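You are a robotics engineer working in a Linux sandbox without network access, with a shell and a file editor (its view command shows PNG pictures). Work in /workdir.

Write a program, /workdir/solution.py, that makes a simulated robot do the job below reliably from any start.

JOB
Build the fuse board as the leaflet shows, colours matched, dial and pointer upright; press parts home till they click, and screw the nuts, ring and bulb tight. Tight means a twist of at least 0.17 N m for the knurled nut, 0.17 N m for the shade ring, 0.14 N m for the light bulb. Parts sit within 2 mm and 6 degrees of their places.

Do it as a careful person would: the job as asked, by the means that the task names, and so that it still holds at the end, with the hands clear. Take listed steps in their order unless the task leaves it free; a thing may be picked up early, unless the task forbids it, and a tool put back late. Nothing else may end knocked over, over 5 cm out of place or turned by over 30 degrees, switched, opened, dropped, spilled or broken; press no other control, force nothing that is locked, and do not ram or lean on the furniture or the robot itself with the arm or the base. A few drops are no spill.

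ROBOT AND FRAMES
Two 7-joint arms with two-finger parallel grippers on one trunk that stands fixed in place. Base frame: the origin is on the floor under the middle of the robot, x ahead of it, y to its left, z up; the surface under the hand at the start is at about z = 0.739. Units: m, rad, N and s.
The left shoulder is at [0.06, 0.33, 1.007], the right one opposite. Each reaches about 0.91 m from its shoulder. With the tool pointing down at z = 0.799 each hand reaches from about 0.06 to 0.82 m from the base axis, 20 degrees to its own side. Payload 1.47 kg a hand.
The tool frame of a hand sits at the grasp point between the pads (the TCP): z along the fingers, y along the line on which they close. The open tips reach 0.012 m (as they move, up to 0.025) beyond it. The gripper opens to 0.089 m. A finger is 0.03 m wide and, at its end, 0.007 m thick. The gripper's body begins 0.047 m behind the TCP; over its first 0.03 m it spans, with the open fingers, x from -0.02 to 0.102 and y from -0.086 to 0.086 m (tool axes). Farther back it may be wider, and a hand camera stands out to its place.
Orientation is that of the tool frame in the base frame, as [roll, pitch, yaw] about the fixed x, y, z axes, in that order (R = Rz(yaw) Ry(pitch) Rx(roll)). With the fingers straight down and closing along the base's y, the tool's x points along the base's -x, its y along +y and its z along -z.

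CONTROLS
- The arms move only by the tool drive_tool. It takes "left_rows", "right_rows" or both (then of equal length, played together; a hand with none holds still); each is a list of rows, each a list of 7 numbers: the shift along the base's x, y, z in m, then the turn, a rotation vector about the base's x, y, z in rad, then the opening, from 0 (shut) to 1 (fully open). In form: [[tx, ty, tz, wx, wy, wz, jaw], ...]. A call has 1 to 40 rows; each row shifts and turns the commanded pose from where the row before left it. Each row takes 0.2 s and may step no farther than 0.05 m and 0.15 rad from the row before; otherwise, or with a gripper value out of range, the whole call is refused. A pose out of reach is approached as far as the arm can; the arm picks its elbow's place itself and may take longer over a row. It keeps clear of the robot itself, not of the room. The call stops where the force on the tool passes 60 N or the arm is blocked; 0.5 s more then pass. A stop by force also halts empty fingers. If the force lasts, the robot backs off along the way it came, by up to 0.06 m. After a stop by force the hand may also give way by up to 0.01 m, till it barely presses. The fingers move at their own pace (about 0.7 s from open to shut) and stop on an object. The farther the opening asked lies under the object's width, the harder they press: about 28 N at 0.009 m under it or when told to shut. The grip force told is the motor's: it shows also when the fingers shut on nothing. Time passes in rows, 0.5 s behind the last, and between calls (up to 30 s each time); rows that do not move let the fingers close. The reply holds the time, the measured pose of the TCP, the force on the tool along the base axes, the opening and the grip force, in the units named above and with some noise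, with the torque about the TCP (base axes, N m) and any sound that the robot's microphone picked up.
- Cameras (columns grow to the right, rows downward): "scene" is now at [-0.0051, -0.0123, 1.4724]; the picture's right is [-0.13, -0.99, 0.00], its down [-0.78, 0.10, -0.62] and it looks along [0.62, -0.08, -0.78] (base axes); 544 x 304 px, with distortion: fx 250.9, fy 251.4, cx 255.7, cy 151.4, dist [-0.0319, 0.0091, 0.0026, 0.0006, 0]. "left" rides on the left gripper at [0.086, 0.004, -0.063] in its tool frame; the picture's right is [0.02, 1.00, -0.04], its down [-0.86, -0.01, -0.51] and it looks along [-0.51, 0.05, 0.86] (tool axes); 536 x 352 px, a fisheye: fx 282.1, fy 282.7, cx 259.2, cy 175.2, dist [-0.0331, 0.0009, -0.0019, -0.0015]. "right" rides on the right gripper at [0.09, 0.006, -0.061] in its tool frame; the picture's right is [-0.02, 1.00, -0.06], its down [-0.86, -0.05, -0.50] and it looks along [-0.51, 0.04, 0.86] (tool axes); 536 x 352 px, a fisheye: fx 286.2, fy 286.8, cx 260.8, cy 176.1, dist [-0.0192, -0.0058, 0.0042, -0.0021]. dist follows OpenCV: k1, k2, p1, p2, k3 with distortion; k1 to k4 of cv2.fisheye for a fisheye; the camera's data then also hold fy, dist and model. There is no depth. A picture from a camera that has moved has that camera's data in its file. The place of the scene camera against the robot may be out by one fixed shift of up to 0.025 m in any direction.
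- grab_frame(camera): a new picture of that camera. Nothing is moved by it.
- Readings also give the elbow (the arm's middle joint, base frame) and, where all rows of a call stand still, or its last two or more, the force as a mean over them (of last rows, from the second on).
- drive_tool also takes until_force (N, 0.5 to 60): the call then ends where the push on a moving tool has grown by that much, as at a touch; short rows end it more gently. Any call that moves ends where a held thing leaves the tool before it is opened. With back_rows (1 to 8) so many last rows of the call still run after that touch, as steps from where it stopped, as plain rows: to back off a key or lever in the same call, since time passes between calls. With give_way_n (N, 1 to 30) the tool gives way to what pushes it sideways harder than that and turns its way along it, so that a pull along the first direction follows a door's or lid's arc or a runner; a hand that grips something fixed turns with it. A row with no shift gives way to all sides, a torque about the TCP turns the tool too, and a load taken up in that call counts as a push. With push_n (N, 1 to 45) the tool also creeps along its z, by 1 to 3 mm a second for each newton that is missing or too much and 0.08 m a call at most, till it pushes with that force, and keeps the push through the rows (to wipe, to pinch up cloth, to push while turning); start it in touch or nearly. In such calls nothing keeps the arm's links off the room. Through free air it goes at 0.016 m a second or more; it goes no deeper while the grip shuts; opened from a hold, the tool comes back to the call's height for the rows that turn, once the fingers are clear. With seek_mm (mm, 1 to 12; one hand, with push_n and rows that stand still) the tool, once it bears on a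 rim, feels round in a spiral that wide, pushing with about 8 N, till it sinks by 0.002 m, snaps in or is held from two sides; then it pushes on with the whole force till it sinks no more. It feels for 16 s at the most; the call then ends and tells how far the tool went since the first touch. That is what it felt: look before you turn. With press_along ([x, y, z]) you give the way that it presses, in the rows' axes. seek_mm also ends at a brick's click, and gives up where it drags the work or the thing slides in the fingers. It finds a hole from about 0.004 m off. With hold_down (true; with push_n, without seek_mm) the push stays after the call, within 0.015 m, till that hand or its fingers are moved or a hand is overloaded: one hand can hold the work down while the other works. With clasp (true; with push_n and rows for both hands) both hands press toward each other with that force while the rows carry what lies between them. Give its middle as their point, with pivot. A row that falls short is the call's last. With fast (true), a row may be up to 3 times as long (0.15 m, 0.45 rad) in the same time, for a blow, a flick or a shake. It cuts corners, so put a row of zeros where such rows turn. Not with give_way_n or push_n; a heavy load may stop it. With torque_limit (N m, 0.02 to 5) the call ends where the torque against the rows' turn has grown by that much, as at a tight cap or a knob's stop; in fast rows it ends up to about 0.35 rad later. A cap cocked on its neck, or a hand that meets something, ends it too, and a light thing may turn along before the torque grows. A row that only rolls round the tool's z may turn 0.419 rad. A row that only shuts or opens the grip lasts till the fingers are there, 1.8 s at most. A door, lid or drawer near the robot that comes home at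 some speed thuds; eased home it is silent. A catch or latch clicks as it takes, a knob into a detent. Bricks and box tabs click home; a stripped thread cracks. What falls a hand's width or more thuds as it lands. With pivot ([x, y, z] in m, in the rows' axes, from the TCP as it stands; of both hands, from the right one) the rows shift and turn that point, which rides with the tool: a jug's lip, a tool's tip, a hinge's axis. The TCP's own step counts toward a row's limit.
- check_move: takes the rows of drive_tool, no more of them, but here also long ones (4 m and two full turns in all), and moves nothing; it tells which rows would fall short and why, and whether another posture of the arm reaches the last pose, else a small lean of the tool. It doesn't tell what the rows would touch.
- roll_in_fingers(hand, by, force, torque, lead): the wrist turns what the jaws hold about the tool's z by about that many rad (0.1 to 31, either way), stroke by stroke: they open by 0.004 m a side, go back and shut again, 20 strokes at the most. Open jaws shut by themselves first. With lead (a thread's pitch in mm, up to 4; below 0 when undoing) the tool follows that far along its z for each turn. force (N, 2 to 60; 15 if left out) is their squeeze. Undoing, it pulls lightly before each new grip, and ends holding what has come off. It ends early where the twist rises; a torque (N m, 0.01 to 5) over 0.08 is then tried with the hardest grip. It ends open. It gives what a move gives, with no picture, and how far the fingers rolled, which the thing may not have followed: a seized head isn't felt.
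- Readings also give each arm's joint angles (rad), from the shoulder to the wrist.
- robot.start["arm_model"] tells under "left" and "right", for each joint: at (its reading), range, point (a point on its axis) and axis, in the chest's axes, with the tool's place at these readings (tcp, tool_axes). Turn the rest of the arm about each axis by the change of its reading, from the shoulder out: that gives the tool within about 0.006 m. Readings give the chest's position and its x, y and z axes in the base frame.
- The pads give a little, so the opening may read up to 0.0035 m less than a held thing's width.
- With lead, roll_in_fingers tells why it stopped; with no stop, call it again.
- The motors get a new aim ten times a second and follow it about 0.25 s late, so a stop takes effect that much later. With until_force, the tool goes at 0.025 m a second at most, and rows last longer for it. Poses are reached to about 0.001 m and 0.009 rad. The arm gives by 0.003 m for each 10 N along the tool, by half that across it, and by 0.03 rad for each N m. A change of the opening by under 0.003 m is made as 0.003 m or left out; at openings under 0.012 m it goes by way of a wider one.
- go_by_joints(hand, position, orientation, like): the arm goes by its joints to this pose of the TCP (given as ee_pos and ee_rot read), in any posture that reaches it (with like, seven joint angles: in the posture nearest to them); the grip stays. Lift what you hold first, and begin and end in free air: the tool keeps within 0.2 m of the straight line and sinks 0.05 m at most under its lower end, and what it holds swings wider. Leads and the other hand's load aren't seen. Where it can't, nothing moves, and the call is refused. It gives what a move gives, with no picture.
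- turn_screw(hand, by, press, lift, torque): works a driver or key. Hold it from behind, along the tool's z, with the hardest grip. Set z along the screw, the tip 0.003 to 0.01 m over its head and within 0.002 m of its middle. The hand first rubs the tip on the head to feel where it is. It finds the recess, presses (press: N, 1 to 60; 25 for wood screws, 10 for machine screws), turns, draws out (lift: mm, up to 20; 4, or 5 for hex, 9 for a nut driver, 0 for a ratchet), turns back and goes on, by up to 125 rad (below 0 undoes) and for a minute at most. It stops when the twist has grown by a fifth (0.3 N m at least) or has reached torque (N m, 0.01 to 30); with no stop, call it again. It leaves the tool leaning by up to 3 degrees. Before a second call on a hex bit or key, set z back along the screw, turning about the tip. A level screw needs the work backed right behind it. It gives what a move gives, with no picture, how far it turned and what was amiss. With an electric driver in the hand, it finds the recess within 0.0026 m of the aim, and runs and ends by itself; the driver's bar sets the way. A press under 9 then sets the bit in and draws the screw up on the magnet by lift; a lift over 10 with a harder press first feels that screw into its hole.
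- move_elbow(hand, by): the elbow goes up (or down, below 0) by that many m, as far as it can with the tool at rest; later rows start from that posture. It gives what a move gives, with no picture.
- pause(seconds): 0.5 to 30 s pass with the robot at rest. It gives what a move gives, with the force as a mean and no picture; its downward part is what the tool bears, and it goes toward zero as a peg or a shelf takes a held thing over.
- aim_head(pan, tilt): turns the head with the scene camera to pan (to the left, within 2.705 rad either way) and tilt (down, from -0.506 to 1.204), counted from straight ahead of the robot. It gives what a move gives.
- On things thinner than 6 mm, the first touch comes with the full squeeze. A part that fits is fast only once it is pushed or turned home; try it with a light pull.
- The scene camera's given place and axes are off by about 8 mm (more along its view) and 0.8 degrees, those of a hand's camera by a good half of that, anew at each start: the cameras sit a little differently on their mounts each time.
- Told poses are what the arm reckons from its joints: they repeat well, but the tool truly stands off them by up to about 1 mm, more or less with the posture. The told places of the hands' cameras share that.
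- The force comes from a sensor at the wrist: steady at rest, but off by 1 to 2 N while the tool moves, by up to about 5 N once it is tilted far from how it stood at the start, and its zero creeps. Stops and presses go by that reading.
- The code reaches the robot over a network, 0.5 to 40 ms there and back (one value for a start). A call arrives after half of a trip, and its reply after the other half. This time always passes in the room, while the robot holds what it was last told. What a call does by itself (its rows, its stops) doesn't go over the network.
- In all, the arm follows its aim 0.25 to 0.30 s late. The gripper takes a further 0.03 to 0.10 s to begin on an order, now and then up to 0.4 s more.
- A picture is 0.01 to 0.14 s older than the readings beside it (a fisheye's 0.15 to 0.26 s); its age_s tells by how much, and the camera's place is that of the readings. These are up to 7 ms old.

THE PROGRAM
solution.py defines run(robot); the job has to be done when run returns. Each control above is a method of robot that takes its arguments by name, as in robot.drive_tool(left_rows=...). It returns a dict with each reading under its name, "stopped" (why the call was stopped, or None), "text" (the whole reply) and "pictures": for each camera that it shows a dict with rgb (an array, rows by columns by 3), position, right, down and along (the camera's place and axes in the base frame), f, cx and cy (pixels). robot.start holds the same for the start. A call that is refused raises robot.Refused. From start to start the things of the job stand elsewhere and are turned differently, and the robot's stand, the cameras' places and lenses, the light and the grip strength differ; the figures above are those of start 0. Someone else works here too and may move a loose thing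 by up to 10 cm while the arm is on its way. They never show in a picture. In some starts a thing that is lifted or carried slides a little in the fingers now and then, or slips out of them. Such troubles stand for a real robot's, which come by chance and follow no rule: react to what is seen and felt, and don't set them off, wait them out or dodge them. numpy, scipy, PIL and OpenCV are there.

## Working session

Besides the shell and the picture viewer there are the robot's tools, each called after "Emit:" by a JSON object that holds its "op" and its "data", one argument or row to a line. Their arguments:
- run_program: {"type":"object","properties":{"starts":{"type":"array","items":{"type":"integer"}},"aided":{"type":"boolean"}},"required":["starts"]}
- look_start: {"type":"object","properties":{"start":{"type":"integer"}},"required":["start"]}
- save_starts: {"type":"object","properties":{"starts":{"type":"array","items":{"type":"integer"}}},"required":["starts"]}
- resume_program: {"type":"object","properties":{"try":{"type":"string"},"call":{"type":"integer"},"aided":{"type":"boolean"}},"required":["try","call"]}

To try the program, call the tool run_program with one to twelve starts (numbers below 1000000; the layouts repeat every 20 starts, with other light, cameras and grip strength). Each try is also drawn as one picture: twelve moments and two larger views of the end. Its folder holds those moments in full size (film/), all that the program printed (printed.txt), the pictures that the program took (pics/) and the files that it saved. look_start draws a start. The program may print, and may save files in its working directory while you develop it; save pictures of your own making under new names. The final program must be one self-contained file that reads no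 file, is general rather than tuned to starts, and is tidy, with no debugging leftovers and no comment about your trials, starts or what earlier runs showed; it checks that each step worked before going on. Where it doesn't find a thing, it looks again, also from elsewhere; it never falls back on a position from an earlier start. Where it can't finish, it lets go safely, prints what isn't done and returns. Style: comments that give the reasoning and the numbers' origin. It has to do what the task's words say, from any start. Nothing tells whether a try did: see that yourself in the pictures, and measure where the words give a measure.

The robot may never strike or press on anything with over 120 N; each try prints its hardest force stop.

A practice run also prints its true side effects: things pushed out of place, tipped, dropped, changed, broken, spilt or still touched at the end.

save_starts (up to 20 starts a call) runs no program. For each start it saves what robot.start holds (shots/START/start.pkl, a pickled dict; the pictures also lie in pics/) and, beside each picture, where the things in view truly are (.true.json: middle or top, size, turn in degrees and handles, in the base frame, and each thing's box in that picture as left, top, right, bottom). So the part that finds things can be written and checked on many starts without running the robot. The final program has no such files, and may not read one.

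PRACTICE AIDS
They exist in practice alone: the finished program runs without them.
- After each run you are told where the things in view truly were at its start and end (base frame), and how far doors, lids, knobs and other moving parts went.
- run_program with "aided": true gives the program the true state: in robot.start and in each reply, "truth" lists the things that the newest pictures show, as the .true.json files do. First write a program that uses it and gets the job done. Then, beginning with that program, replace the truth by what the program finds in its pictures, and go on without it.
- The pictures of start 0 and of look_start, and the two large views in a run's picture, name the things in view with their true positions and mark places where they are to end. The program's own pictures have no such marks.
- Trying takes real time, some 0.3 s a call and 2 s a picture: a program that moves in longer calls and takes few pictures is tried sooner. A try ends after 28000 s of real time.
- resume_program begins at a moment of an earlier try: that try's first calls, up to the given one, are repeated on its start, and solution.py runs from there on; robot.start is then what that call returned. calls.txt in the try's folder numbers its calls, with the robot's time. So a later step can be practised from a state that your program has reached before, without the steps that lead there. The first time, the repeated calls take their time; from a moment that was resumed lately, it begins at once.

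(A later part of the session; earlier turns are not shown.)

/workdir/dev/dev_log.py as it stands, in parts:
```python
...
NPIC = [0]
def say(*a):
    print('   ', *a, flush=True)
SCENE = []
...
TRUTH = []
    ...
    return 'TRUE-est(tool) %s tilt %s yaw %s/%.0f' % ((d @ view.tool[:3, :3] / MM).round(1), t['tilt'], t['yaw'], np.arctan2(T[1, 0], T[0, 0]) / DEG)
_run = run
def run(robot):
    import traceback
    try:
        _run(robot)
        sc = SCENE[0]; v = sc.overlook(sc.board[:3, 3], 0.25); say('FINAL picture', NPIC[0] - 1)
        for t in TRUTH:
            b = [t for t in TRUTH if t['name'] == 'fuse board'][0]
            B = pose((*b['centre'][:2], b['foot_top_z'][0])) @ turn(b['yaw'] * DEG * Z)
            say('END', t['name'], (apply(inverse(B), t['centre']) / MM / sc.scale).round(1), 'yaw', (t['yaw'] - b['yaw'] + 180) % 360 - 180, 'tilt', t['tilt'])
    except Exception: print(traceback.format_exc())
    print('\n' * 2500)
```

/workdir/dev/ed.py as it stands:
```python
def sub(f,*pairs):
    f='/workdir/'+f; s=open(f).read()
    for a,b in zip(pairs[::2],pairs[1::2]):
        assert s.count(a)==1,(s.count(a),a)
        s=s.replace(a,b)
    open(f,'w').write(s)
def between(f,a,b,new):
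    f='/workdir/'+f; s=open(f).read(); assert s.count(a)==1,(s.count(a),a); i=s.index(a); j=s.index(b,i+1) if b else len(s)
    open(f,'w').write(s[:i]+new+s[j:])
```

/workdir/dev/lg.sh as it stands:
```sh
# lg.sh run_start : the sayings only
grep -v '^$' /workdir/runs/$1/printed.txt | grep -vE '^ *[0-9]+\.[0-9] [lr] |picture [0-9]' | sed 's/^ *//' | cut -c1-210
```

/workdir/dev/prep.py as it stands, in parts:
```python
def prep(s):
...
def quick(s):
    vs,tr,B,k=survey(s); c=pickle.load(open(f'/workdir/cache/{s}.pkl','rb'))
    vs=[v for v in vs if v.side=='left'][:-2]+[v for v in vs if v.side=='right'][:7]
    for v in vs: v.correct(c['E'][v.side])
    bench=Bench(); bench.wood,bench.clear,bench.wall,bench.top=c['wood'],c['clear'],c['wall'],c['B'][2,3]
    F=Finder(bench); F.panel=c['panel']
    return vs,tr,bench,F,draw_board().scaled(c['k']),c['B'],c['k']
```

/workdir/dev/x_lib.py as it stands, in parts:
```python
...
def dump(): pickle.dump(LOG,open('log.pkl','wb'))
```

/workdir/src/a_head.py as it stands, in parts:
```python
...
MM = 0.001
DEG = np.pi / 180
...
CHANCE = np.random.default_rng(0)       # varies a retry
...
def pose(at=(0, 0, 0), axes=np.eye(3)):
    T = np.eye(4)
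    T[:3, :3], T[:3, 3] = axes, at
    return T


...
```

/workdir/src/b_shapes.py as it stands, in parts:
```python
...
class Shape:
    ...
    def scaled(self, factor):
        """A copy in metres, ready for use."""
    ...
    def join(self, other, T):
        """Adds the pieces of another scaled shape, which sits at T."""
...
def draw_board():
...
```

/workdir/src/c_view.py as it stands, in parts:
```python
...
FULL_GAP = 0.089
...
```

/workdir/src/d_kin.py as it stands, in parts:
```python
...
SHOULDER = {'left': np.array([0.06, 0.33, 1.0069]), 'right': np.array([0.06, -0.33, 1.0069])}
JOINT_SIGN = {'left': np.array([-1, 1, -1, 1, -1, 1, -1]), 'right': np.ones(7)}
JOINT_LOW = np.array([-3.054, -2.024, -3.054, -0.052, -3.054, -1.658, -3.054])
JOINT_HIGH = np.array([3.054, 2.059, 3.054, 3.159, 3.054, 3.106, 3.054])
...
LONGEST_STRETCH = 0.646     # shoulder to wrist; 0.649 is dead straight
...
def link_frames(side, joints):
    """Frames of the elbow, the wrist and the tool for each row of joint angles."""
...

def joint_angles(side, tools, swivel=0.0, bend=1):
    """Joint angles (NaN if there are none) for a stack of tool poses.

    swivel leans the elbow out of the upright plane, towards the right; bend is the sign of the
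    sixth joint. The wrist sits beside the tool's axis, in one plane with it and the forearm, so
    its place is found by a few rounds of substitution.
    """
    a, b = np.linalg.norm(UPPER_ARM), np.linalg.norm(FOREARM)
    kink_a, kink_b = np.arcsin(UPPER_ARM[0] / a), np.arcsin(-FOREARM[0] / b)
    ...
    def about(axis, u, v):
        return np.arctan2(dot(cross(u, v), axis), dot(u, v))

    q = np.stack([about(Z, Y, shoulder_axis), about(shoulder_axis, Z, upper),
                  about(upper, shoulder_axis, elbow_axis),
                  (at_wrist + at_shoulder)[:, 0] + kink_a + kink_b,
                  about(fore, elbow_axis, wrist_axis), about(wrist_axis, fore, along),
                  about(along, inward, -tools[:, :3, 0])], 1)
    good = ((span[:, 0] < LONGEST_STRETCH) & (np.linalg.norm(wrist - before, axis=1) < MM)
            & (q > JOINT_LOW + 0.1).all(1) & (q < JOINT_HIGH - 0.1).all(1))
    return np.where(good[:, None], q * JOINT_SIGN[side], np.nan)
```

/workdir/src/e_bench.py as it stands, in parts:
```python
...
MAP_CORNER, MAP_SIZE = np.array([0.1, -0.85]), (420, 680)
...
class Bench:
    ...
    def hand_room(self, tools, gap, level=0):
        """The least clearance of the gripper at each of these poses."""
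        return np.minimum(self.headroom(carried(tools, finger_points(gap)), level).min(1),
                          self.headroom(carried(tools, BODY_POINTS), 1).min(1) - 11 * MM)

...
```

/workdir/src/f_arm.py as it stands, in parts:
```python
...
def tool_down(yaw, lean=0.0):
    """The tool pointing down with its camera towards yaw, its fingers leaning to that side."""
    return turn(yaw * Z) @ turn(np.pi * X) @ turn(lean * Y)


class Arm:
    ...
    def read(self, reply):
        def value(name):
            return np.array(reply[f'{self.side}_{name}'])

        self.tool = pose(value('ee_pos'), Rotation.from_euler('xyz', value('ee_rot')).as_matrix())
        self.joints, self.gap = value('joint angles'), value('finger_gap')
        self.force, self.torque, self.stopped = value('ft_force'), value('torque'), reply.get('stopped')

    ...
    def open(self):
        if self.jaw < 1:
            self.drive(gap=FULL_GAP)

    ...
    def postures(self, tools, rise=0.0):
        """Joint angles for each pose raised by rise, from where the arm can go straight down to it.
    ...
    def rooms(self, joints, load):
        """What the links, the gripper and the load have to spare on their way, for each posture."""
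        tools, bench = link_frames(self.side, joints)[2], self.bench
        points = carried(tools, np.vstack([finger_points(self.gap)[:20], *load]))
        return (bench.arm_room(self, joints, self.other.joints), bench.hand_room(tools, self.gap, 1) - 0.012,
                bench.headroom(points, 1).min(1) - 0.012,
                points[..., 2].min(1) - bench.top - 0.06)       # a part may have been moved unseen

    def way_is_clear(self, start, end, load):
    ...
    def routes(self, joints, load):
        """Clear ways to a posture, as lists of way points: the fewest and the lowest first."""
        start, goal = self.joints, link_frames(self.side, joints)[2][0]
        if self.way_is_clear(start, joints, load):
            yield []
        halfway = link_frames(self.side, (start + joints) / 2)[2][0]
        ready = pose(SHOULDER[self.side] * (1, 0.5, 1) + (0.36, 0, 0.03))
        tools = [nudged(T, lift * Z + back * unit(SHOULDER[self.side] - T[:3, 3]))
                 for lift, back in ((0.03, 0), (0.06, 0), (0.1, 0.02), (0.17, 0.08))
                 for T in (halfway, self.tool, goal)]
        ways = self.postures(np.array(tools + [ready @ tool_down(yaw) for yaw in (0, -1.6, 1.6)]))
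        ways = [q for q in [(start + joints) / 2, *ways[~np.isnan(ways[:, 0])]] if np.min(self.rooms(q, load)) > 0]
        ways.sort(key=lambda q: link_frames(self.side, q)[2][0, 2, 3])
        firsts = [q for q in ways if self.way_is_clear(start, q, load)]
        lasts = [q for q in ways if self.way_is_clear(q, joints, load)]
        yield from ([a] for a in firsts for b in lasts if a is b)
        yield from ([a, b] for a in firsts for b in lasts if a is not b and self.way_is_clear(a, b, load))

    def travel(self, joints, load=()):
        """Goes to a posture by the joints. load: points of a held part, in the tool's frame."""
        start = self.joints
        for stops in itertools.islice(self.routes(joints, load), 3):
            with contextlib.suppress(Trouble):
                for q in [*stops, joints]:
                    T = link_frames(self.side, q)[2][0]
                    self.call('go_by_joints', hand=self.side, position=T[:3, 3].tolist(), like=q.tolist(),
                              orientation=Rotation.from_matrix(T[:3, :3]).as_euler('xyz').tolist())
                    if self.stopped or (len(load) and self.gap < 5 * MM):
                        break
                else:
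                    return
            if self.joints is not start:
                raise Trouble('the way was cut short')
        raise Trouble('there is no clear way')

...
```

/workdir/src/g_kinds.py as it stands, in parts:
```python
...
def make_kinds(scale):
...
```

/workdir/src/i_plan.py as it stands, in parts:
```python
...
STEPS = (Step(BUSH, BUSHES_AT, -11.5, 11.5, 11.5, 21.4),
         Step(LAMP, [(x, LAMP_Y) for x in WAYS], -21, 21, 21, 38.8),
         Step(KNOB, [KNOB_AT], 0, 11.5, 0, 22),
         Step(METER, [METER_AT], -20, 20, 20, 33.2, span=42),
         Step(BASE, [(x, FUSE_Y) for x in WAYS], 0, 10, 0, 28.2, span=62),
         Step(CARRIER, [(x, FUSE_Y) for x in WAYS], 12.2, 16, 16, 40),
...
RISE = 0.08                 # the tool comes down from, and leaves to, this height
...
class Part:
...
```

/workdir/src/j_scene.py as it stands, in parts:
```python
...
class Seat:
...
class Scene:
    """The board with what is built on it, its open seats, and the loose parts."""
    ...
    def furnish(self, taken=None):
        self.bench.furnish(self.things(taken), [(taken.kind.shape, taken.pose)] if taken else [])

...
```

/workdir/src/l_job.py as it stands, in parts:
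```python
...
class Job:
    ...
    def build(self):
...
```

```bash
cd /workdir && cat src/h_find.py src/g_kinds.py
```

```text
# ---------------------------------------------------------------------------------------------
# Finding things in the pictures.

RED, YELLOW, BLUE = 'red', 'yellow', 'blue'
GROUND, EDGE_LAYER = ANY + 1, ANY + 2       # the layers that follow the paints'
AIM_HEIGHT = 0.015                          # about the middle of a part

# Mean and spread of each paint's tones, less the panel's in the same camera.
TONES = {WHITE: ((0.16, 0.11, 0.15), (0.04, 0.06, 0.32)), BLACK: ((0.18, 0.08, -1.0), (0.06, 0.09, 0.32)),
         BRASS: ((0.35, 0.6, -0.35), (0.06, 0.11, 0.38)), BROWN: ((0.47, 0.33, -0.85), (0.08, 0.1, 0.3)),
         STEEL: ((0.18, 0.1, -0.3), (0.06, 0.09, 0.3)), PANEL: ((0, 0, 0), (0.03, 0.03, 0.25)),
         RED: ((1.05, 0.22, -0.7), (0.35, 0.15, 0.35)), YELLOW: ((0.36, 1.1, -0.4), (0.06, 0.42, 0.33)),
         BLUE: ((-0.12, -0.45, -0.6), (0.2, 0.22, 0.3)), TIMBER: ((0.38, 0.38, -0.7), (0.12, 0.2, 0.4))}


def likelihood(tones, mean, spread):
    """A density with long tails, as shade and blur often carry a pixel far from its paint."""
    far = (tones - np.float32(mean)) / np.float32(spread)
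    return (1 + dot(far, far) / 6) ** -4.5 / np.prod(spread)


class Finder:
    def __init__(self, bench):
        self.bench, self.panel = bench, {}

    def find_board(self, views):
        """A rough pose and size: the panel is the one large thing with a cool colour."""
        grid = self.bench.grid(2, PANEL_TOP * MM)
        tones, weights = 0, 1e-9
        for view in views:
            pixels = view.project(grid)
            weight = view.shows(pixels)[..., None] * unit(view.eye - grid)[..., 2:] ** 6
            tones, weights = tones + weight * (sample(view.tones, pixels) - self.bench.wood[view.side]), weights + weight
        tones = (tones / weights).astype('f4')
        broad = cv2.medianBlur((tones * 100 + 150).clip(0, 255).astype('u1'), 29) / 100 - 1.5
        within = (np.abs(grid[..., 0] - 0.55) < 0.25) & (grid @ self.bench.wall[0] < self.bench.wall[1] - 0.1)
        redness = np.where(within & (grid[..., 1] > -0.45), cv2.blur(broad[..., 0], (15, 15)), 9)
        seed = np.unravel_index(redness.argmin(), redness.shape)
        mask = np.linalg.norm((tones - broad[seed]) / (0.075, 0.11, 0.6), axis=2) < 1
        labels = cv2.connectedComponents(cv2.morphologyEx(mask.astype('u1'), cv2.MORPH_OPEN, disc(2)))[1]
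        near = labels[(np.linalg.norm(grid - grid[seed], axis=2) < 0.1) & (labels > 0)]
        if not len(near):
            raise Trouble('the board is not in sight')
        middle, size, angle = cv2.minAreaRect(grid[labels == np.bincount(near).argmax()][:, :2].astype('f4'))
        T = pose((*middle, self.bench.top)) @ turn((angle + 90 * (size[0] < size[1])) * DEG * Z)
        scale = (sum(size) + 0.01) / sum(BOARD_SIZE) / MM
        # The coloured patches tell which edge is the top.
        patches = np.array([(x + dx, PATCH_Y, 0) for x in WAYS for dx in (-8, 0, 8)]) * scale * MM
        colour = np.linalg.norm((tones - broad[seed])[..., :2], axis=2)
        return max((T, T @ turn(np.pi * Z)),
                   key=lambda T: colour[tuple(self.bench.cells(apply(T, patches)).T // 2)].sum()), scale

    def tones_of(self, shape, T, views, paint):
        """The tones of the pixels that show this paint of the shape."""
        tones = []
        for view in views:
            points, _, paints = shape.skin_seen(apply(inverse(T), view.eye))
            pixels = view.project(apply(T, points[paints == paint]))
            tones.append(sample(view.tones, pixels)[view.shows(pixels)] - self.panel.get(view.side, 0))
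        return np.vstack(tones)

    def learn_panel(self, board, T, views):
        self.panel = {side: np.median(self.tones_of(board, T, [v for v in views if v.side == side], PANEL), 0)
                      for side in self.bench.wood}

    @staticmethod
    def tints(tones):
        """How far these tones, on the whole, depart from white towards each tint."""
        hue = unit((tones[:, :2] - TONES[WHITE][0][:2]).sum(0))
        return {c: hue @ unit(np.subtract(TONES[c][0], TONES[WHITE][0])[:2]) for c in (RED, YELLOW, BLUE)}

    def patch_colours(self, board, scale, views):
        """The colours of the three ways, from left to right; the board bears the leaflet's marks."""
        tints = []
        for x in WAYS:
            points = apply(board, np.array([(x + dx, PATCH_Y, PANEL_TOP) for dx in (-8, 0, 8)]) * scale * MM)
            tints.append(self.tints(np.vstack([sample(v.tones, v.project(points)) - self.panel[v.side]
                                               for v in self.best_views(points[1], views, (), 3)])))
        return max(itertools.permutations(tints[0]), key=lambda order: sum(t[c] for t, c in zip(tints, order)))

    def paint_layers(self, tones, side, outside=True):
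        """For each paint, and for the ground, how much these tones speak for it (0 to 1)."""
        wood = self.bench.wood[side].copy()
        # The light falls unevenly, so the wood's brightness is taken from among these tones.
        alike = np.linalg.norm((tones - wood)[..., :2], axis=-1) < 0.06
        wood[2] = np.median(np.r_[tones[alike & outside][:, 2], wood[2]])
        wood = likelihood(tones, wood, (0.03, 0.04, 0.17))
        p = {paint: likelihood(tones - self.panel[side], *TONES[paint]) for paint in TONES}
        p[TINT], p[ANY] = p[RED] + p[YELLOW] + p[BLUE], 3.0
        ground = wood + p[PANEL]
        return np.array([p[k] / (p[k] + (wood if k == PANEL else ground) + 3) for k in range(GROUND)]
                        + [ground / (ground + 3)], 'f4')

    def merit(self, shape, T, views, others=()):
        """How well the pictures agree with the shape at T (0 to 1): colours, edges, surroundings."""
        sums, totals = np.zeros(3), np.full(3, 1e-9)
        for view in views:
            points, areas, paints = shape.skin_seen(apply(inverse(T), view.eye))
            pixels = view.project(apply(T, points))
            areas = areas * (view.shows(pixels) & ~view.hidden(apply(T, points), others)) / areas.sum()
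            edges = view.project(view.outline(shape, T, others)[0])
            if len(edges) < 8:
                continue
            ring = around(edges, 2 + 2.5 * MM * view.focal[0] / np.linalg.norm(view.eye - T[:3, 3]))
            layers = self.paint_layers(sample(view.tones, np.vstack([pixels, ring])), view.side,
                                       np.arange(-len(pixels), 16) >= 0)
            painted = areas * (paints != ANY)
            sums += (painted @ layers[paints, np.arange(len(paints))], areas.sum() * view.agreement(shape, T, others),
                     view.shows(ring) @ layers[GROUND, -16:])
            totals += painted.sum(), areas.sum(), view.shows(ring).sum()
        self.terms = sums / totals  # DEV
        colours, edges, ground = sums / totals
        return (0.45 * colours + 0.55 * edges) * (0.4 + 0.6 * ground) * min(1, totals[1] / 0.3)

    @staticmethod
    def best_views(point, views, others, count):
        """The pictures that show this place nearest, steepest and least covered."""
        places = point + np.vstack([0.03 * circle(8), 0.012 * circle(8)])
        worth = [np.mean(v.shows(v.project(places)) & ~v.hidden(places, others)) ** 3
                 * (v.eye[2] - point[2]) / np.linalg.norm(v.eye - point) ** 2.5 for v in views]
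        return [views[i] for i in np.argsort(worth)[::-1][:count] if worth[i] > max(0.2, 0.4 * max(worth))]

    def scan(self, view, spot, wanted):
        """The best template of each (kind, rest) within 3 cm of a spot: (score, kind, rest, pose)."""
        sight = unit(view.eye - spot - AIM_HEIGHT * Z)
        facing, slant = turn(np.arctan2(sight[1], sight[0]) * Z), np.arccos(sight[2])
        axes = (facing @ turn(slant * Y))[:3, :2].T * PIXEL
        pixels = view.project(spot + AIM_HEIGHT * Z + np.moveaxis(np.mgrid[-69:70, -69:70], 0, -1) @ axes)
        rgb = cv2.GaussianBlur(sample(view.rgb, pixels).astype('f4'), (0, 0), 0.7)
        across, down = (cv2.Sobel(rgb, -1, i, 1 - i) / 4 for i in (1, 0))
        rises = np.array([np.linalg.norm(down * c - across * s, axis=2) for c, s, _ in circle(12)[:6]])
        rises *= (rises / (rises.max(0) + 1)) ** 4
        layers = np.vstack([self.paint_layers(sample(view.tones, pixels), view.side), rises / (rises + 14)])
        layers = (np.where(view.shows(pixels), layers, 0.35) * 255).astype('u1')
        windows = np.lib.stride_tricks.sliding_window_view(layers, (39, 39), (1, 2))
        for kind, rest in wanted:
            poses, t = kind.looks(rest, round(slant / 0.2) * 0.2)
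            scores = windows[t[..., 0], t[..., 1] + 50, t[..., 2] + 50].sum(1, dtype='u2')
            i, *place = np.unravel_index(scores.argmax(), scores.shape)
            shift = np.subtract(place, 19) @ axes
            yield scores.max() / 96 / 255, kind, rest, pose(spot + shift - sight * shift[2] / sight[2]) @ facing @ poses[i]

    def search(self, wanted, spots, views, others):
        """Sightings (merit, kind, tints, pose) of the wanted (kind, rest) near these spots, best first."""
        guesses = [guess for spot in spots for view in self.best_views(spot + AIM_HEIGHT * Z, views, others, 1)
                   for guess in self.scan(view, spot, wanted)]
        tried, sightings = {pair: [] for pair in wanted}, []
        for score, kind, rest, T in sorted(guesses, key=lambda g: -g[0]):
            before = tried[kind, rest]
            if score > 0.35 and len(before) < 10 and all(distance(T, U) > 0.01 for U in before):
                before.append(T)
                best = self.best_views(apply(T, kind.shape.middle), views, others, 3)
                if best:
                    sightings.append(self.examine(kind, T, best, others))
        return sorted(sightings, key=lambda s: -s[0])

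    def examine(self, kind, T, views, others):
        size = views[0].focal[0] * MM / np.linalg.norm(views[0].eye - T[:3, 3])
        T = fit(kind.shape, T, views, FLAT, np.maximum(2, size * np.array([3.5, 2.5, 2, 1.5, 1])), others)
        tints = self.tints(self.tones_of(kind.shape, T, views, TINT))
        return self.merit(kind.shape, T, views, others), kind, tints, T


# ---------------------------------------------------------------------------------------------
# The kinds of parts: how each can lie, how it looks then, and how it can be held.

ROUND, HALF_TURN, ONE_WAY = 0, 2, 1      # symmetry about the upright axis
PIXEL = 1.5 * MM                         # of a template
BUSH, LAMP, KNOB, METER = 'cable bush', 'pilot lamp', 'selector knob', 'voltmeter'
BASE, CARRIER, BLOCK, LINK = 'fuse base', 'fuse carrier', 'neutral block', 'brass link'
NUT, HOLDER, RING, BULB, STAND = 'knurled nut', 'lamp holder', 'shade ring', 'light bulb', 'bulb stand'
STUDS = 'studs'


class Pinch:
    """All ways for the pads to close on a part along one axis, as tool poses in the part's frame."""

    def __init__(self, shape, axis, width, middle):
        cloud = np.vstack([shape.edges[:, :3], shape.skin[:, :3]])
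        across = (cloud - middle) @ axis
        wider = cloud[np.abs(across) > width / 2 + 0.5 * MM]
        faces = [cloud[np.abs(across - side * width / 2) < 0.16 * MM] for side in (-1, 1)]
        x, tip = np.mgrid[-10:10.1:2.5, -12:16.1:1].reshape(2, -1, 1) * MM
        down = X if axis[2] else -Z
        tools, costs, leans = [], [], []
        for number, (y, lean) in enumerate(itertools.product((axis, -axis), np.arange(0, 360, 7.5) * DEG)):
            frame = pose(middle, np.c_[cross(y, down), y, down]) @ turn(lean * Y)
            # How far the points reach in from the edges of a pad, which is 30 mm wide.
            foul, *holds = (np.minimum(15 * MM - np.abs(p[:, 0] - x), tip - p[:, 2]).max(1, initial=-1) / MM
                            for p in (apply(inverse(frame), points) for points in (wider, *faces)))
            hold = np.minimum(*holds)
            good = (hold > 3.5) & (foul < -1.2)
            shifts = np.tile(np.eye(4), (good.sum(), 1, 1))
            shifts[:, 0, 3:], shifts[:, 2, 3:] = x[good], tip[good] - fingertip(width)
            tools.append(frame @ shifts)
            costs.append(0.02 * (10 - hold[good]).clip(0) ** 2 + (12 * abs(x) + 6 * abs(tip - 4 * MM))[good, 0])
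            leans.append(np.full(good.sum(), number))
        self.tools, self.costs, self.leans = map(np.concatenate, (tools, costs, leans))
        self.width = width


class Kind:
    def __init__(self, name, drawing, scale, symmetry, pinches, tips, lies=0):
        """pinches: (axis, width, middle) of the places where the part can be held.

        tips: (axis, degrees) by which it can lie tipped over; lies: how it usually does.
        """
        self.name, self.shape, self.symmetry, self.lies = name, drawing.scaled(scale), symmetry, lies
        self.rests = [self.resting(turn(axis * angle * DEG)) for axis, angle in ((Z, 0), *tips)]
        self.pinches = [Pinch(self.shape, axis, width * scale * MM, middle * scale * MM)
                        for axis, width, middle in pinches]
        self.templates = {}

    def resting(self, T):
        """The part, turned as in T, on the plane z = 0 with its middle over the origin."""
        T = pose(-T[:3, :3] @ self.shape.middle, T[:3, :3])
        return nudged(T, -apply(T, self.shape.outer)[:, 2].min() * Z)

    def looks(self, rest, slant):
        """Poses and templates for an eye that leans by slant towards x.

        A template lists (layer, row, column) of 40 skin, 40 edge and 16 background samples.
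        """
        if (rest, slant) not in self.templates:
            axes = turn(slant * Y)[:3, :3]
            eye = 0.28 * axes[:, 2] + AIM_HEIGHT * Z

            def flat(points):
                p = (points - eye) @ axes
                return p[:, :2] * -0.28 / p[:, 2:] / PIXEL

            def evenly(weights):
                return np.searchsorted(np.cumsum(weights) / weights.sum(), np.arange(0.5, 40) / 40)

            steps = 2 * int(self.shape.radius / (2 * MM))
            yaws = np.arange(steps) * 2 * np.pi / steps
            if abs(self.rests[rest][2, 2]) > 0.99:
                yaws = yaws[:steps // self.symmetry if self.symmetry else 1]
            poses, templates = [turn(yaw * Z) @ self.rests[rest] for yaw in yaws], []
            for T in poses:
                skin, areas, paints = self.shape.skin_seen(apply(inverse(T), eye))
                points, strokes = self.shape.edges_seen(apply(inverse(T), eye))
                edges = flat(apply(T, points))
                ways = flat(apply(T, points + strokes)) - edges
                layers = EDGE_LAYER + np.round(np.arctan2(*ways.T) * 6 / np.pi) % 6
                templates.append(np.vstack([
                    np.c_[paints, flat(apply(T, skin))][evenly(areas)],
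                    np.c_[layers, edges][evenly(np.linalg.norm(ways, axis=1))],
                    np.c_[np.full(16, GROUND), around(edges, 4 * MM / PIXEL)]]))
            self.templates[rest, slant] = poses, np.round(templates).astype('i4')
        return self.templates[rest, slant]


def around(points, margin):
    """Sixteen points just outside the convex outline of these."""
    hull = cv2.convexHull((points[:, None] + margin * circle(8)[:, :2]).reshape(-1, 2).astype('f4'))[:, 0]
    hull = np.vstack([hull, hull[0]])
    along = np.r_[0, np.cumsum(np.linalg.norm(np.diff(hull, axis=0), axis=1))]
    return np.stack([np.interp(np.arange(16) / 16 * along[-1], along, c) for c in hull.T], 1)


def make_kinds(scale):
    side, over = (Y, 90), (Y, 180)
    return {name: Kind(name, drawing, scale, *rest) for name, drawing, *rest in (
        (BUSH, draw_bush(), ROUND, [(Y, 26.6, 16 * Z), (Z, 21.4, 10.7 * Z)], [side, (Y, 70), over]),
        (LAMP, draw_lamp(), ROUND, [(Y, 29, 23 * Z), (Y, 25.9, 30 * Z), (Z, 37.6, 18.8 * Z)],
         [(Y, 79), (Y, 102), over], 1),
        (KNOB, draw_knob(), ONE_WAY, [(X, 11, 13 * Z), (Y, 34, 2 * Y + 13 * Z), (Y, 36, Y + 8 * Z), (X, 34, 2 * Z)],
         [(Y, 121), (Y, -121), (X, 96), (X, -70), over]),
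        (METER, draw_meter(), ONE_WAY, [(Y, 54, 26 * Z), (Y, 45, 10 * Z)], [side, (Y, 77), over]),
        (BASE, draw_base(), HALF_TURN, [(X, 32, 19 * Z), (Y, 78, 14 * Z), (Z, 28.2, 14.1 * Z)],
         [side, over, (X, 90)]),
        (CARRIER, draw_carrier(), HALF_TURN, [(X, 18.4, 29 * Z), (Y, 63, 18.5 * Z), (Z, 39, 19.5 * Z)],
         [side, (Y, 76), (Y, 103), over], 1),
        (BLOCK, draw_block(), HALF_TURN, [(X, 26, 9 * Z), (Z, 18, 9 * Z)], [side]),
        (LINK, draw_link(), HALF_TURN, [(X, 16, 6 * Z), (Z, 11.8, 5.9 * Z)], [side, over]),
        (NUT, draw_nut(), ROUND, [(Y, 24.5, 11 * Z), (Z, 17.7, 8.85 * Z)], [side, over]),
        (HOLDER, draw_holder(), ROUND, [(Y, 32.1, 35 * Z), (Y, 54, 13 * Z)], [(Y, 110), (Y, 42), side, over]),
        (RING, draw_ring(), ROUND, [(Y, 42.5, 8 * Z)], [side]),
        (BULB, draw_bulb(), ROUND, [(Y, 44.9, 51 * Z), (Z, 73.1, 36.55 * Z)], [(Y, 78)], 1),
        (STAND, draw_stand(), HALF_TURN, [], []),
        (STUDS, draw_studs(), HALF_TURN, [(Y, 69.7, 15 * Z)], []))}
```

```bash
cd /workdir && head -5 runs/017_start5/calls.txt | cut -c1-150; grep -n -i refus runs/017_start5/calls.txt | cut -c1-200; du -sh runs/017_start5 runs; df -h /workdir | tail -1
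python3 - <<'EOF'
s=open('dev/dev_log.py').read()
i=s.index('_run = run')
s=s[:i]+'''import zlib, glob
class Recorder:
    def __init__(s, robot): s.robot, s.start, s.Refused, s.clock, s.n = robot, robot.start, robot.Refused, robot.start['clock'], 0
    def put(s, *item):
        with open('tape.pkl', 'ab') as f: pickle.dump(item, f)
    def __getattr__(s, control):
        def call(**k):
            s.n += 1
            try: rep = getattr(s.robot, control)(**k)
            except s.Refused as e:
                s.put(control, k, str(e)); raise
            s.clock = rep.get('clock', s.clock)
            s.put(control, k, NPIC[0] if control == 'grab_frame' else {a: b for a, b in rep.items() if a not in ('pictures', 'truth')})
            return rep
        return call
ARM_KEYS = 'jaw clicks camera_error parked camera tool joints gap force torque stopped'.split()
def state_of(job):
    s, b = job.scene, job.bench
    return dict(clear=zlib.compress(b.clear.tobytes()), bench={k: getattr(b, k) for k in ('top', 'wall', 'wood')}, panel=s.finder.panel,
                scene={k: v for k, v in vars(s).items() if k not in ('bench', 'finder', 'arms', 'parts', 'seats', 'doubts', 'built', 'kinds', 'done')},
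                seats=[(t.step.name, t.pose, t.colour) for t in s.seats], doubts=[(k.name, p) for k, p in s.doubts],
                parts=[dict(vars(p), kind=p.kind.name) for p in s.parts], arms=[{k: getattr(a, k) for k in ARM_KEYS} for a in s.arms],
                job={k: v for k, v in vars(job).items() if k not in ('scene', 'bench')}, chance=CHANCE.bit_generator.state)
def job_of(d, robot, start):
    real, robot.start = robot.start, start
    s = Scene(robot); robot.start = real; b = s.bench; job = Job(s)
    b.clear = np.frombuffer(zlib.decompress(d['clear']), 'f4').reshape(MAP_SIZE).copy(); vars(b).update(d['bench']); s.finder.panel = d['panel']
    vars(s).update(d['scene']); vars(job).update(d['job']); CHANCE.bit_generator.state = d['chance']
    s.kinds, s.built = make_kinds(s.scale), draw_board().scaled(s.scale)
    for t in [Seat(step, place, s.scale) for step in STEPS for place in step.places]:
        m = [c for n, T, c in d['seats'] if n == t.step.name and np.allclose(T[:2], t.pose[:2], atol=2e-3)]
        if m: t.colour = m[0]; s.seats.append(t)
        else: s.built.join(s.kinds[t.step.name].shape, t.pose)
    s.doubts = [(s.kinds[n], p) for n, p in d['doubts']]
    for p in d['parts']:
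        s.parts.append(Part(s.kinds[p['kind']], p['tints'], p['pose'])); vars(s.parts[-1]).update(p, kind=s.kinds[p['kind']])
    for a, v in zip(s.arms, d['arms']): vars(a).update(v)
    s.furnish()
    return job
_advance = Job.advance
def advance(job, step):
    r = job.scene.arms[0].robot
    if isinstance(r, Recorder): r.put('state', (r.n, r.clock, step.name), state_of(job))
    say('@ call', r.n)
    return _advance(job, step)
Job.advance = advance
def readlog(path):
    out = []
    with open(path, 'rb') as f:
        while True:
            try: out.append(pickle.load(f))
            except (EOFError, pickle.UnpicklingError): return out
def resumed(robot):
    for path in sorted(glob.glob('/workdir/runs/*/tape.pkl'))[::-1]:
        for item in readlog(path):
            if item[0] == 'state' and abs(item[1][1] - robot.start['clock']) < 2 and all(
                    np.allclose(a['tool'][:3, 3], robot.start[n + '_ee_pos'], atol=1e-3) for n, a in zip(SHOULDER, item[2]['arms'])):
                job = job_of(item[2], robot, pickle.load(open('/workdir/shots/0/start.pkl', 'rb'))); SCENE.append(job.scene)
                try: job.build(); print('The fuse board is built.')
                except Trouble as e: print('Stopped:', e)
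                return
    print('NO STATE')
'''+s[i:].replace("        _run(robot)\n","        (resumed if robot.start['clock'] > 0 else _run)(Recorder(robot))\n")
open('dev/dev_log.py','w').write(s)
EOF
cat > dev/replay.py <<'EOF'
# exec this; job=restore('018_start2', time) ; job.advance(job.step) replays from the tape
exec(open('/workdir/dev/load.py').read()); exec(compile(open('/workdir/dev/dev_log.py').read(),'dev_log','exec'))
def log_picture(arm, reply): TRUTH[:]=reply.get('truth',[]); say('picture',arm.robot.pic)
class Diverged(Exception): pass
class Tape:
    class Refused(Exception): pass
    def __init__(s,run,items,n): s.run,s.items,s.start,s.pics,s.n=run,[i for i in items if i[0]!='state'],None,None,n
    def __getattr__(s,control):
        def call(**k):
            c,kk,rep=s.items.pop(0); s.n+=1
            if c!=control: raise Diverged((c,control))
            if isinstance(rep,str): raise s.Refused(rep)
            if c=='grab_frame':
                s.pics=s.pics or readlog(f'/workdir/runs/{s.run}/log.pkl'); s.pic=rep; return s.pics[rep][1]
            return rep
        return call
def restore(run,t):
    items=readlog(f'/workdir/runs/{run}/tape.pkl'); i=[i for i,x in enumerate(items) if x[0]=='state' and x[1][1]<=t][-1]
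    job=job_of(items[i][2],Tape(run,items[i:],items[i][1][0]),pickle.load(open('/workdir/shots/0/start.pkl','rb')))
    print('restored',items[i][1]); return job,[s for s in STEPS if s.name==items[i][1][2]][0]
EOF
bash dev/lg.sh 017_start5 | sed -n '/fastened voltmeter/,$p' | head -75 | cut -c1-170
```

```text
1 3.3 s go_by_joints
2 6.4 s go_by_joints
3 7.2 s drive_tool
4 7.2 s grab_frame
5 8.4 s go_by_joints
150M	runs/017_start5
1.4G	runs
/dev/vda        252G  3.1G   79G   4% /
fastened voltmeter None
===== fuse base
plan 0.21 right lean 0>0 w81.3 o89.0 True [ 0.5772 -0.0373  0.7989] ('yellow', array([ 0.4,  1. , -1. ]))
confirm fuse base 0.72 [0.7  0.76 0.96] rivals [('0.64', 179), ('0.52', 0), ('0.51', 90)] moved [-0.7 -0.4] TRUE-est(tool) [-0.5  0.1  0.4] tilt 0 yaw 84.0/-96
plan 0.21 right lean 0>0 w81.3 o89.0 True [ 0.5772 -0.0373  0.7989] ('yellow', array([ 0.3,  1. , -1. ]))
in hand [0.75 0.69 0.41 0.37 0.14] px 0.6 TRUE-est(tool) [-0.7  0.  -0.6] tilt 0 yaw 84.0/84
in hand [0.81 0.74 0.34 0.34 0.17] px 2.4 TRUE-est(tool) [-0.   0.3 -0.2] tilt 0 yaw -89.0/-89
board moved [ 0.3 -1.3] -0.11 agree 0.86
worked from 8.9 to 1.0
insert left 1.0 of 10.4
board moved [-0.  -0.1] 0.01 agree 0.84
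seated TRUE-est(tool) [0.4 0.6 0.1] tilt 0 yaw -90.0/-90
PRESS fuse base lean 0 touch 1.6 end -0.5 0
fastened fuse base yellow
===== fuse base
plan 0.80 right lean 15>15 w33.3 o45.3 True [ 0.5726 -0.0959  0.8129] ('red', array([ 1. ,  0.1, -0.4]))
confirm fuse base 0.83 [0.91 0.78 0.98] rivals [('0.83', 0), ('0.81', 179), ('0.46', 90)] moved [ 0.4 -0.8] TRUE-est(tool) [-1.3  0.   0.1] tilt 0 yaw 169.0/169
plan 0.68 right lean 15>15 w33.3 o45.3 True [ 0.5726 -0.0959  0.8129] ('red', array([ 1. ,  0.2, -0.5]))
found fuse base [0.4412 0.343  0.7317] 0.87 tilt 0
fuse base: the fingers shut on nothing; trying again
===== fuse base
plan 0.37 left lean -8>-8 w81.3 o89.0 True [ 0.5779 -0.0944  0.7988] ('red', array([ 1. ,  0.1, -0.4]))
fuse base: there is no clear way; trying again
===== fuse base
plan 0.52 left lean -8>-8 w81.3 o89.0 True [ 0.5779 -0.0973  0.7988] ('red', array([ 1. ,  0.1, -0.4]))
fuse base: there is no clear way; trying again
===== fuse base
plan 0.58 left lean -8>-8 w81.3 o89.0 True [ 0.5779 -0.0944  0.7988] ('red', array([ 1. ,  0.1, -0.4]))
fuse base: there is no clear way; trying again
board found again [ 0.5967 -0.0955]
found fuse base [ 0.5777 -0.0384  0.7734] 0.90 tilt 0
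found lamp holder [ 0.8046 -0.4972  0.7317] 0.87 tilt 0
found fuse carrier [0.7151 0.1291 0.7317] 0.84 tilt 90
found neutral block [0.577  0.21   0.7317] 0.84 tilt 0
found fuse base [ 0.6794 -0.3709  0.7317] 0.83 tilt 0
found fuse carrier [ 0.5266 -0.3139  0.7317] 0.81 tilt 90
found knurled nut [ 0.639  -0.5241  0.7317] 0.78 tilt 0
found light bulb [ 0.5919 -0.3879  0.7317] 0.77 tilt 78
found brass link [ 0.4816 -0.4237  0.7317] 0.77 tilt 0
found fuse carrier [ 0.363  -0.1388  0.7317] 0.77 tilt 90
found knurled nut [0.51   0.3183 0.7317] 0.75 tilt 0
found shade ring [ 0.7497 -0.3826  0.7317] 0.73 tilt 0
found bulb stand [ 0.7161 -0.457   0.7317] 0.65 tilt 0
===== fuse base
plan 0.26 right lean 0>0 w81.3 o89.0 True [ 0.5782 -0.1529  0.7989] ('blue', array([-0.4, -1. ,  1. ]))
confirm fuse base 0.80 [0.82 0.79 0.99] rivals [('0.80', 0), ('0.68', 179), ('0.52', 90)] moved [-0.2  0.4] TRUE-est(tool) [-0.1  0.5  0.4] tilt 0 yaw 160.0/161
plan 0.23 right lean 0>0 w81.3 o89.0 True [ 0.5782 -0.1529  0.7989] ('blue', array([-0.5, -1. ,  1. ]))
in hand [0.78 0.76 0.4  0.33 0.19] px 0.7 TRUE-est(tool) [-0.2  0.1  0.4] tilt 0 yaw 161.0/-19
in hand [0.37 0.43 0.56 0.3  0.23] px 8.0 TRUE-est(tool) [-0.8 -0.5  3. ] tilt 1 yaw -90.0/90
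set down at 3.4
fuse base: it has slid in the fingers; trying again
===== fuse base
plan 0.92 right lean 0>0 w81.3 o89.0 True [ 0.5782 -0.1529  0.7989] ('blue', array([-0.5, -1. ,  1. ]))
confirm fuse base 0.80 [0.82 0.79 0.99] rivals [('0.67', 179), ('0.64', 0), ('0.51', 90)] moved [-0.2  0.6] TRUE-est(tool) [-0.   0.1  0.4] tilt 0 yaw 161.0/161
plan 0.91 right lean 0>0 w81.3 o89.0 True [ 0.5782 -0.1529  0.7989] ('blue', array([-0.5, -1. ,  1. ]))
in hand [0.65 0.76 0.22 0.38 0.19] px 3.2 TRUE-est(tool) [-0.9 -0.1 -1.1] tilt 0 yaw 161.0/161
in hand [0.77 0.71 0.25 0.25 0.14] px 0.5 TRUE-est(tool) [-0.1 -0.3 -1. ] tilt 0 yaw -90.0/-90
board moved [-0.1 -0.8] -0.11 agree 0.84
worked from 8.6 to 1.5
insert left 1.5 of 10.4
board moved [-0.1  0.1] -0.01 agree 0.81
seated TRUE-est(tool) [-0.5 -0.9  0.6] tilt 0 yaw -90.0/-90
PRESS fuse base lean 0 touch 1.7 end 0.5 0
fastened fuse base blue
===== fuse base
plan 0.39 right lean 0>0 w81.3 o89.0 True [ 0.5777 -0.0962  0.7989] ('red', array([ 0.4,  1. , -1. ]))
confirm fuse base 0.72 [0.86 0.71 0.88] rivals [] moved [-0.2 -0.1] TRUE-est(tool) [-0.5 -0.5  0.1] tilt 0 yaw -90.0/90
plan 0.39 right lean 0>0 w81.3 o89.0 True [ 0.5777 -0.0962  0.7989] ('red', array([ 0.4,  1. , -1. ]))
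in hand [0.74 0.66 0.41 0.38 0.17] px 0.5 TRUE-est(tool) [-0.5  0.   0.2] tilt 0 yaw -90.0/90
in hand [0.76 0.73 0.38 0.29 0.21] px 0.8 TRUE-est(tool) [-0.5 -0.1  0.6] tilt 0 yaw -90.0/90
board moved [-0.8 -0.3] 0.16 agree 0.57
worked from 8.8 to 3.5
insert left 3.5 of 10.4
board moved [-0.2 -0. ] -0.04 agree 0.59
seated TRUE-est(tool) [-0.4 -0.7  3.6] tilt 0 yaw -90.0/90
```

```bash
cd /workdir && grep -E '^ *[0-9.]+ l ' runs/017_start5/printed.txt | awk '$1<680' | grep go_by | cut -c1-70; cat > t.py <<'EOF'
exec(open('/workdir/dev/load.py').read()); exec(open('/workdir/dev/prep.py').read())
class FR:
    def __init__(s,n): s.start=pickle.load(open(f'/workdir/shots/{n}/start.pkl','rb'))
for s,at,lean in ((5,(.4412,.343,.755),-8),(2,(.573,.538,.76),-19)):
  vs,tr,bench,F,board,B,k=quick(s)
  L,R=arms=[Arm(FR(s),sd,bench) for sd in ('left','right')]; L.other,R.other=R,L
  bench.furnish([(board,B)])
  print(bench.wall)
  for a in (R,L):
    q=a.postures(np.array([pose((.3,np.sign(SHOULDER[a.side][1])*y,1.08))@tool_down(0) for y in (.42,.36,.3,.24)])); a.joints=a.parked=q[~np.isnan(q[:,0])][0]
  print(L.rooms(L.joints,()))
  for yaw in range(-180,180,45):
    q=L.postures((pose(at)@tool_down(yaw*DEG,lean*DEG))[None],RISE)[0]
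    if not np.isnan(q[0]): print(yaw,q.round(2),len(list(L.routes(q,()))),np.ravel(L.rooms(q,())).round(3))
EOF
python3 t.py
```

```text
   6.4 l go_by [368.3, 301.7, 960.6] F [-0.2, 0.0, 0.0] g88.8 
   8.4 l go_by [377.7, 105.2, 959.9] F [-0.4, 0.1, 0.2] g88.8 
  11.6 l go_by [713.9, 113.2, 960.6] F [-0.2, 0.0, -0.1] g88.8 
  14.3 l go_by [687.4, 300.2, 960.1] F [0.1, -0.3, -0.4] g88.8 
  17.7 l go_by [419.7, 165.2, 1036.5] F [0.0, 0.1, 0.0] g88.8 
  19.9 l go_by [299.9, 300.1, 1079.9] F [0.2, -0.1, 0.1] g88.8 
 149.5 l go_by [420.1, 165.0, 1036.9] F [-0.1, 0.0, 0.3] g88.8 
 151.5 l go_by [725.3, 167.7, 1029.0] F [-0.4, 0.0, -0.2] g88.8 
 152.8 l go_by [801.2, 148.0, 842.6] F [0.0, 0.6, -0.1] g88.8 
 165.1 l go_by [546.1, -35.2, 848.1] F [-0.2, 0.0, 0.3] g30.0 
 166.7 l go_by [325.5, -9.4, 850.0] F [0.0, -0.3, 0.0] g30.0 
 178.9 l go_by [366.6, 150.7, 1035.8] F [0.0, -0.2, 0.3] g41.6 
 180.6 l go_by [299.3, 300.5, 1079.8] F [-0.2, -0.4, 0.0] g41.6 
 237.6 l go_by [420.6, 164.4, 1037.1] F [-0.2, 0.3, 0.0] g88.8 
 239.8 l go_by [647.0, 316.3, 1030.4] F [-0.3, -0.2, -0.1] g88.8 
 241.0 l go_by [723.7, 314.5, 841.9] F [0.0, 0.1, -0.2] g88.8 
 254.0 l go_by [324.2, -2.6, 842.1] F [-0.1, 0.0, -0.3] g30.0 
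 267.4 l go_by [324.1, -2.5, 902.3] F [-0.2, -0.2, 0.0] g41.6 
 269.6 l go_by [299.6, 299.6, 1080.0] F [-0.4, -0.3, -0.2] g41.6 
 475.1 l go_by [420.0, 164.7, 1036.6] F [0.2, -0.1, 0.1] g88.8 
 480.2 l go_by [811.6, 265.5, 1037.5] F [0.0, 0.3, 0.1] g88.8 
 481.7 l go_by [890.0, 259.5, 852.6] F [0.0, 0.5, 0.3] g88.8 
 494.8 l go_by [650.0, 27.5, 877.7] F [0.2, 0.3, -0.6] g56.4 
 496.9 l go_by [330.4, -2.8, 852.8] F [0.3, 0.4, -0.7] g56.4 
 508.5 l go_by [320.3, 0.4, 855.8] F [0.2, 0.0, 0.4] g88.8 
 512.1 l go_by [322.3, -0.4, 856.2] F [0.1, 0.5, 0.1] g88.8 
 528.9 l go_by [652.9, 26.8, 877.2] F [0.1, 0.1, -0.5] g56.0 
 559.7 l go_by [299.9, 299.9, 1080.1] F [0.5, 0.6, 0.4] g43.6 
 631.4 l go_by [381.1, 263.6, 892.8] F [0.3, 0.7, 0.6] g88.8 
 633.0 l go_by [381.2, 263.6, 893.1] F [0.0, 0.5, 0.7] g88.8 
 638.0 l go_by [297.4, 254.0, 943.0] F [0.0, 0.4, 0.6] g88.8 
 640.3 l go_by [373.5, 131.7, 953.0] F [-0.2, 0.4, 0.3] g88.8 
 643.2 l go_by [705.0, 120.2, 943.1] F [0.1, 0.5, 0.4] g88.8 
 645.1 l go_by [660.9, 258.5, 952.7] F [0.4, 0.7, 0.4] g88.8 
 649.5 l go_by [419.5, 164.7, 1036.4] F [0.1, 0.5, 0.5] g88.8 
 651.6 l go_by [299.6, 359.7, 1080.3] F [0.2, 0.4, 0.7] g88.8 
(array([0.0349, 0.9994, 0.    ]), np.float64(0.4770676417780029))
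(array([0.0192]), array([0.0078]), array([0.043]), array([0.2763]))
-135 [ 0.73  0.4  -0.85  2.07 -2.83 -0.72  0.49] 0 [0.041 0.04  0.06  0.029]
-90 [ 0.63  0.46 -0.71  1.96 -2.93 -0.82  1.39] 0 [0.058 0.057 0.058 0.029]
-45 [ 0.5   0.53 -0.62  1.86 -2.9  -0.94  2.14] 0 [0.044 0.017 0.017 0.029]
0 [ 1.46  0.29 -1.5   2.4   0.36  0.9  -0.31] 0 [0.03  0.02  0.02  0.029]
45 [ 1.48  0.29 -1.57  2.42  0.49  0.9   0.34] 0 [0.007 0.006 0.062 0.029]
(array([-0.1045,  0.9945,  0.    ]), np.float64(0.5468086130382597))
(array([0.0361]), array([0.0604]), array([0.0958]), array([0.2694]))
-180 [ 0.7   0.74 -1.24  2.08  1.25  0.84  1.9 ] 28 [ 0.002 -0.03   0.007  0.025]
-135 [ 0.8   0.75 -1.21  2.1   0.98  0.63  2.94] 0 [ 0.058 -0.007  0.008  0.025]
-90 [ 0.35  0.48 -0.69  1.99 -0.03  0.69 -1.82] 120 [0.064 0.028 0.036 0.025]
-45 [ 0.17  0.6  -0.54  1.68  0.    1.08 -1.1 ] 91 [0.052 0.006 0.013 0.025]
0 [ 0.29  0.91 -0.94  1.42  0.53  1.45 -0.69] 28 [ 0.001 -0.026  0.007  0.025]
```

```bash
cd /workdir/dev && python3 - <<'EOF'
from ed import *
between('src/f_arm.py',"        ways = [q for q in [(start + joints) / 2","    def travel",
'''        ways = np.vstack([(start + joints) / 2, ways[~np.isnan(ways[:, 0])]])
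        # Close to the wall the elbow needs a detour too; postures picked by chance provide it.
        for count in (0, 150, 600):
            tries = np.vstack([ways, np.linspace(start, joints, count) + CHANCE.normal(0, 0.4, (count, 7))])
            tries = tries[within_limits(tries * JOINT_SIGN[self.side]) & (np.min(self.rooms(tries, load), 0) > 0)]
            detours = np.linalg.norm(tries - start, axis=1) + np.linalg.norm(tries - joints, axis=1)
            tries = tries[np.argsort(link_frames(self.side, tries)[2][:, 2, 3] + 0.05 * detours)]
            firsts = [q for q in tries if self.way_is_clear(start, q, load)]
            yield from ([q] for q in firsts if self.way_is_clear(q, joints, load))
            lasts = [q for q in tries if self.way_is_clear(q, joints, load)]
            pairs = sorted(itertools.product(firsts, lasts), key=lambda pair: np.linalg.norm(pair[0] - pair[1]))
            yield from (pair for pair in pairs[:300] if self.way_is_clear(*pair, load))

''')
sub('src/d_kin.py','''def joint_angles(''','''def within_limits(angles):
    return ((angles > JOINT_LOW + 0.1) & (angles < JOINT_HIGH - 0.1)).all(1)


def joint_angles(''','''    good = ((span[:, 0] < LONGEST_STRETCH) & (np.linalg.norm(wrist - before, axis=1) < MM)
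            & (q > JOINT_LOW + 0.1).all(1) & (q < JOINT_HIGH - 0.1).all(1))
''','''    good = (span[:, 0] < LONGEST_STRETCH) & (np.linalg.norm(wrist - before, axis=1) < MM) & within_limits(q)
''')
EOF
cd .. && cat > t.py <<'EOF'
exec(open('/workdir/dev/load.py').read()); exec(open('/workdir/dev/prep.py').read())
class FR:
    def __init__(s,n): s.start=pickle.load(open(f'/workdir/shots/{n}/start.pkl','rb'))
rng=np.random.default_rng(0)
for s in map(int,sys.argv[1:]):
  vs,tr,bench,F,board,B,k=quick(s)
  L,R=arms=[Arm(FR(s),sd,bench) for sd in ('left','right')]; L.other,R.other=R,L
  bench.furnish([(board,B)])
  for a in (R,L):
    T=np.array([pose((.3,np.sign(SHOULDER[a.side][1])*y,1.08))@tool_down(0) for y in (.48,.42,.36,.3,.24)]); q=a.postures(T); a.joints=a.parked=q[~np.isnan(q[:,0])&(bench.hand_room(T,FULL_GAP,1)>.02)][0]
  T=np.array([pose((rng.uniform(.35,.8),rng.uniform(.1,.6),bench.top+.025))@tool_down(rng.uniform(0,6.3),rng.uniform(-.5,.9)) for i in range(300)])
  T=T[bench.hand_room(T,.045)>0]; Q=L.postures(T,RISE); Q=Q[~np.isnan(Q[:,0])][:40]
  t=time.time(); res=[]
  for q in Q:
    r=next(L.routes(q,()),None); res.append('X' if r is None else len(r))
    if r is None: print('  ',q.round(2),np.ravel(L.rooms(q,())).round(3))
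  print(s,bench.wall,collections.Counter(res),'%.2f'%((time.time()-t)/len(Q)))
EOF
python3 t.py 5 2 6 13
```

```text
5 (array([0.0349, 0.9994, 0.    ]), np.float64(0.4770676417780029)) Counter({1: 6, 2: 1}) 0.08
2 (array([-0.1045,  0.9945,  0.    ]), np.float64(0.5468086130382597)) Counter({1: 10, 0: 7, 2: 6}) 0.08
6 (array([-0.0175,  0.9998,  0.    ]), np.float64(0.5967637914534191)) Counter({1: 17, 2: 4}) 0.08
13 (array([-0.0087,  1.    ,  0.    ]), np.float64(0.6649008268273515)) Counter({1: 8, 0: 8, 2: 1}) 0.06
```

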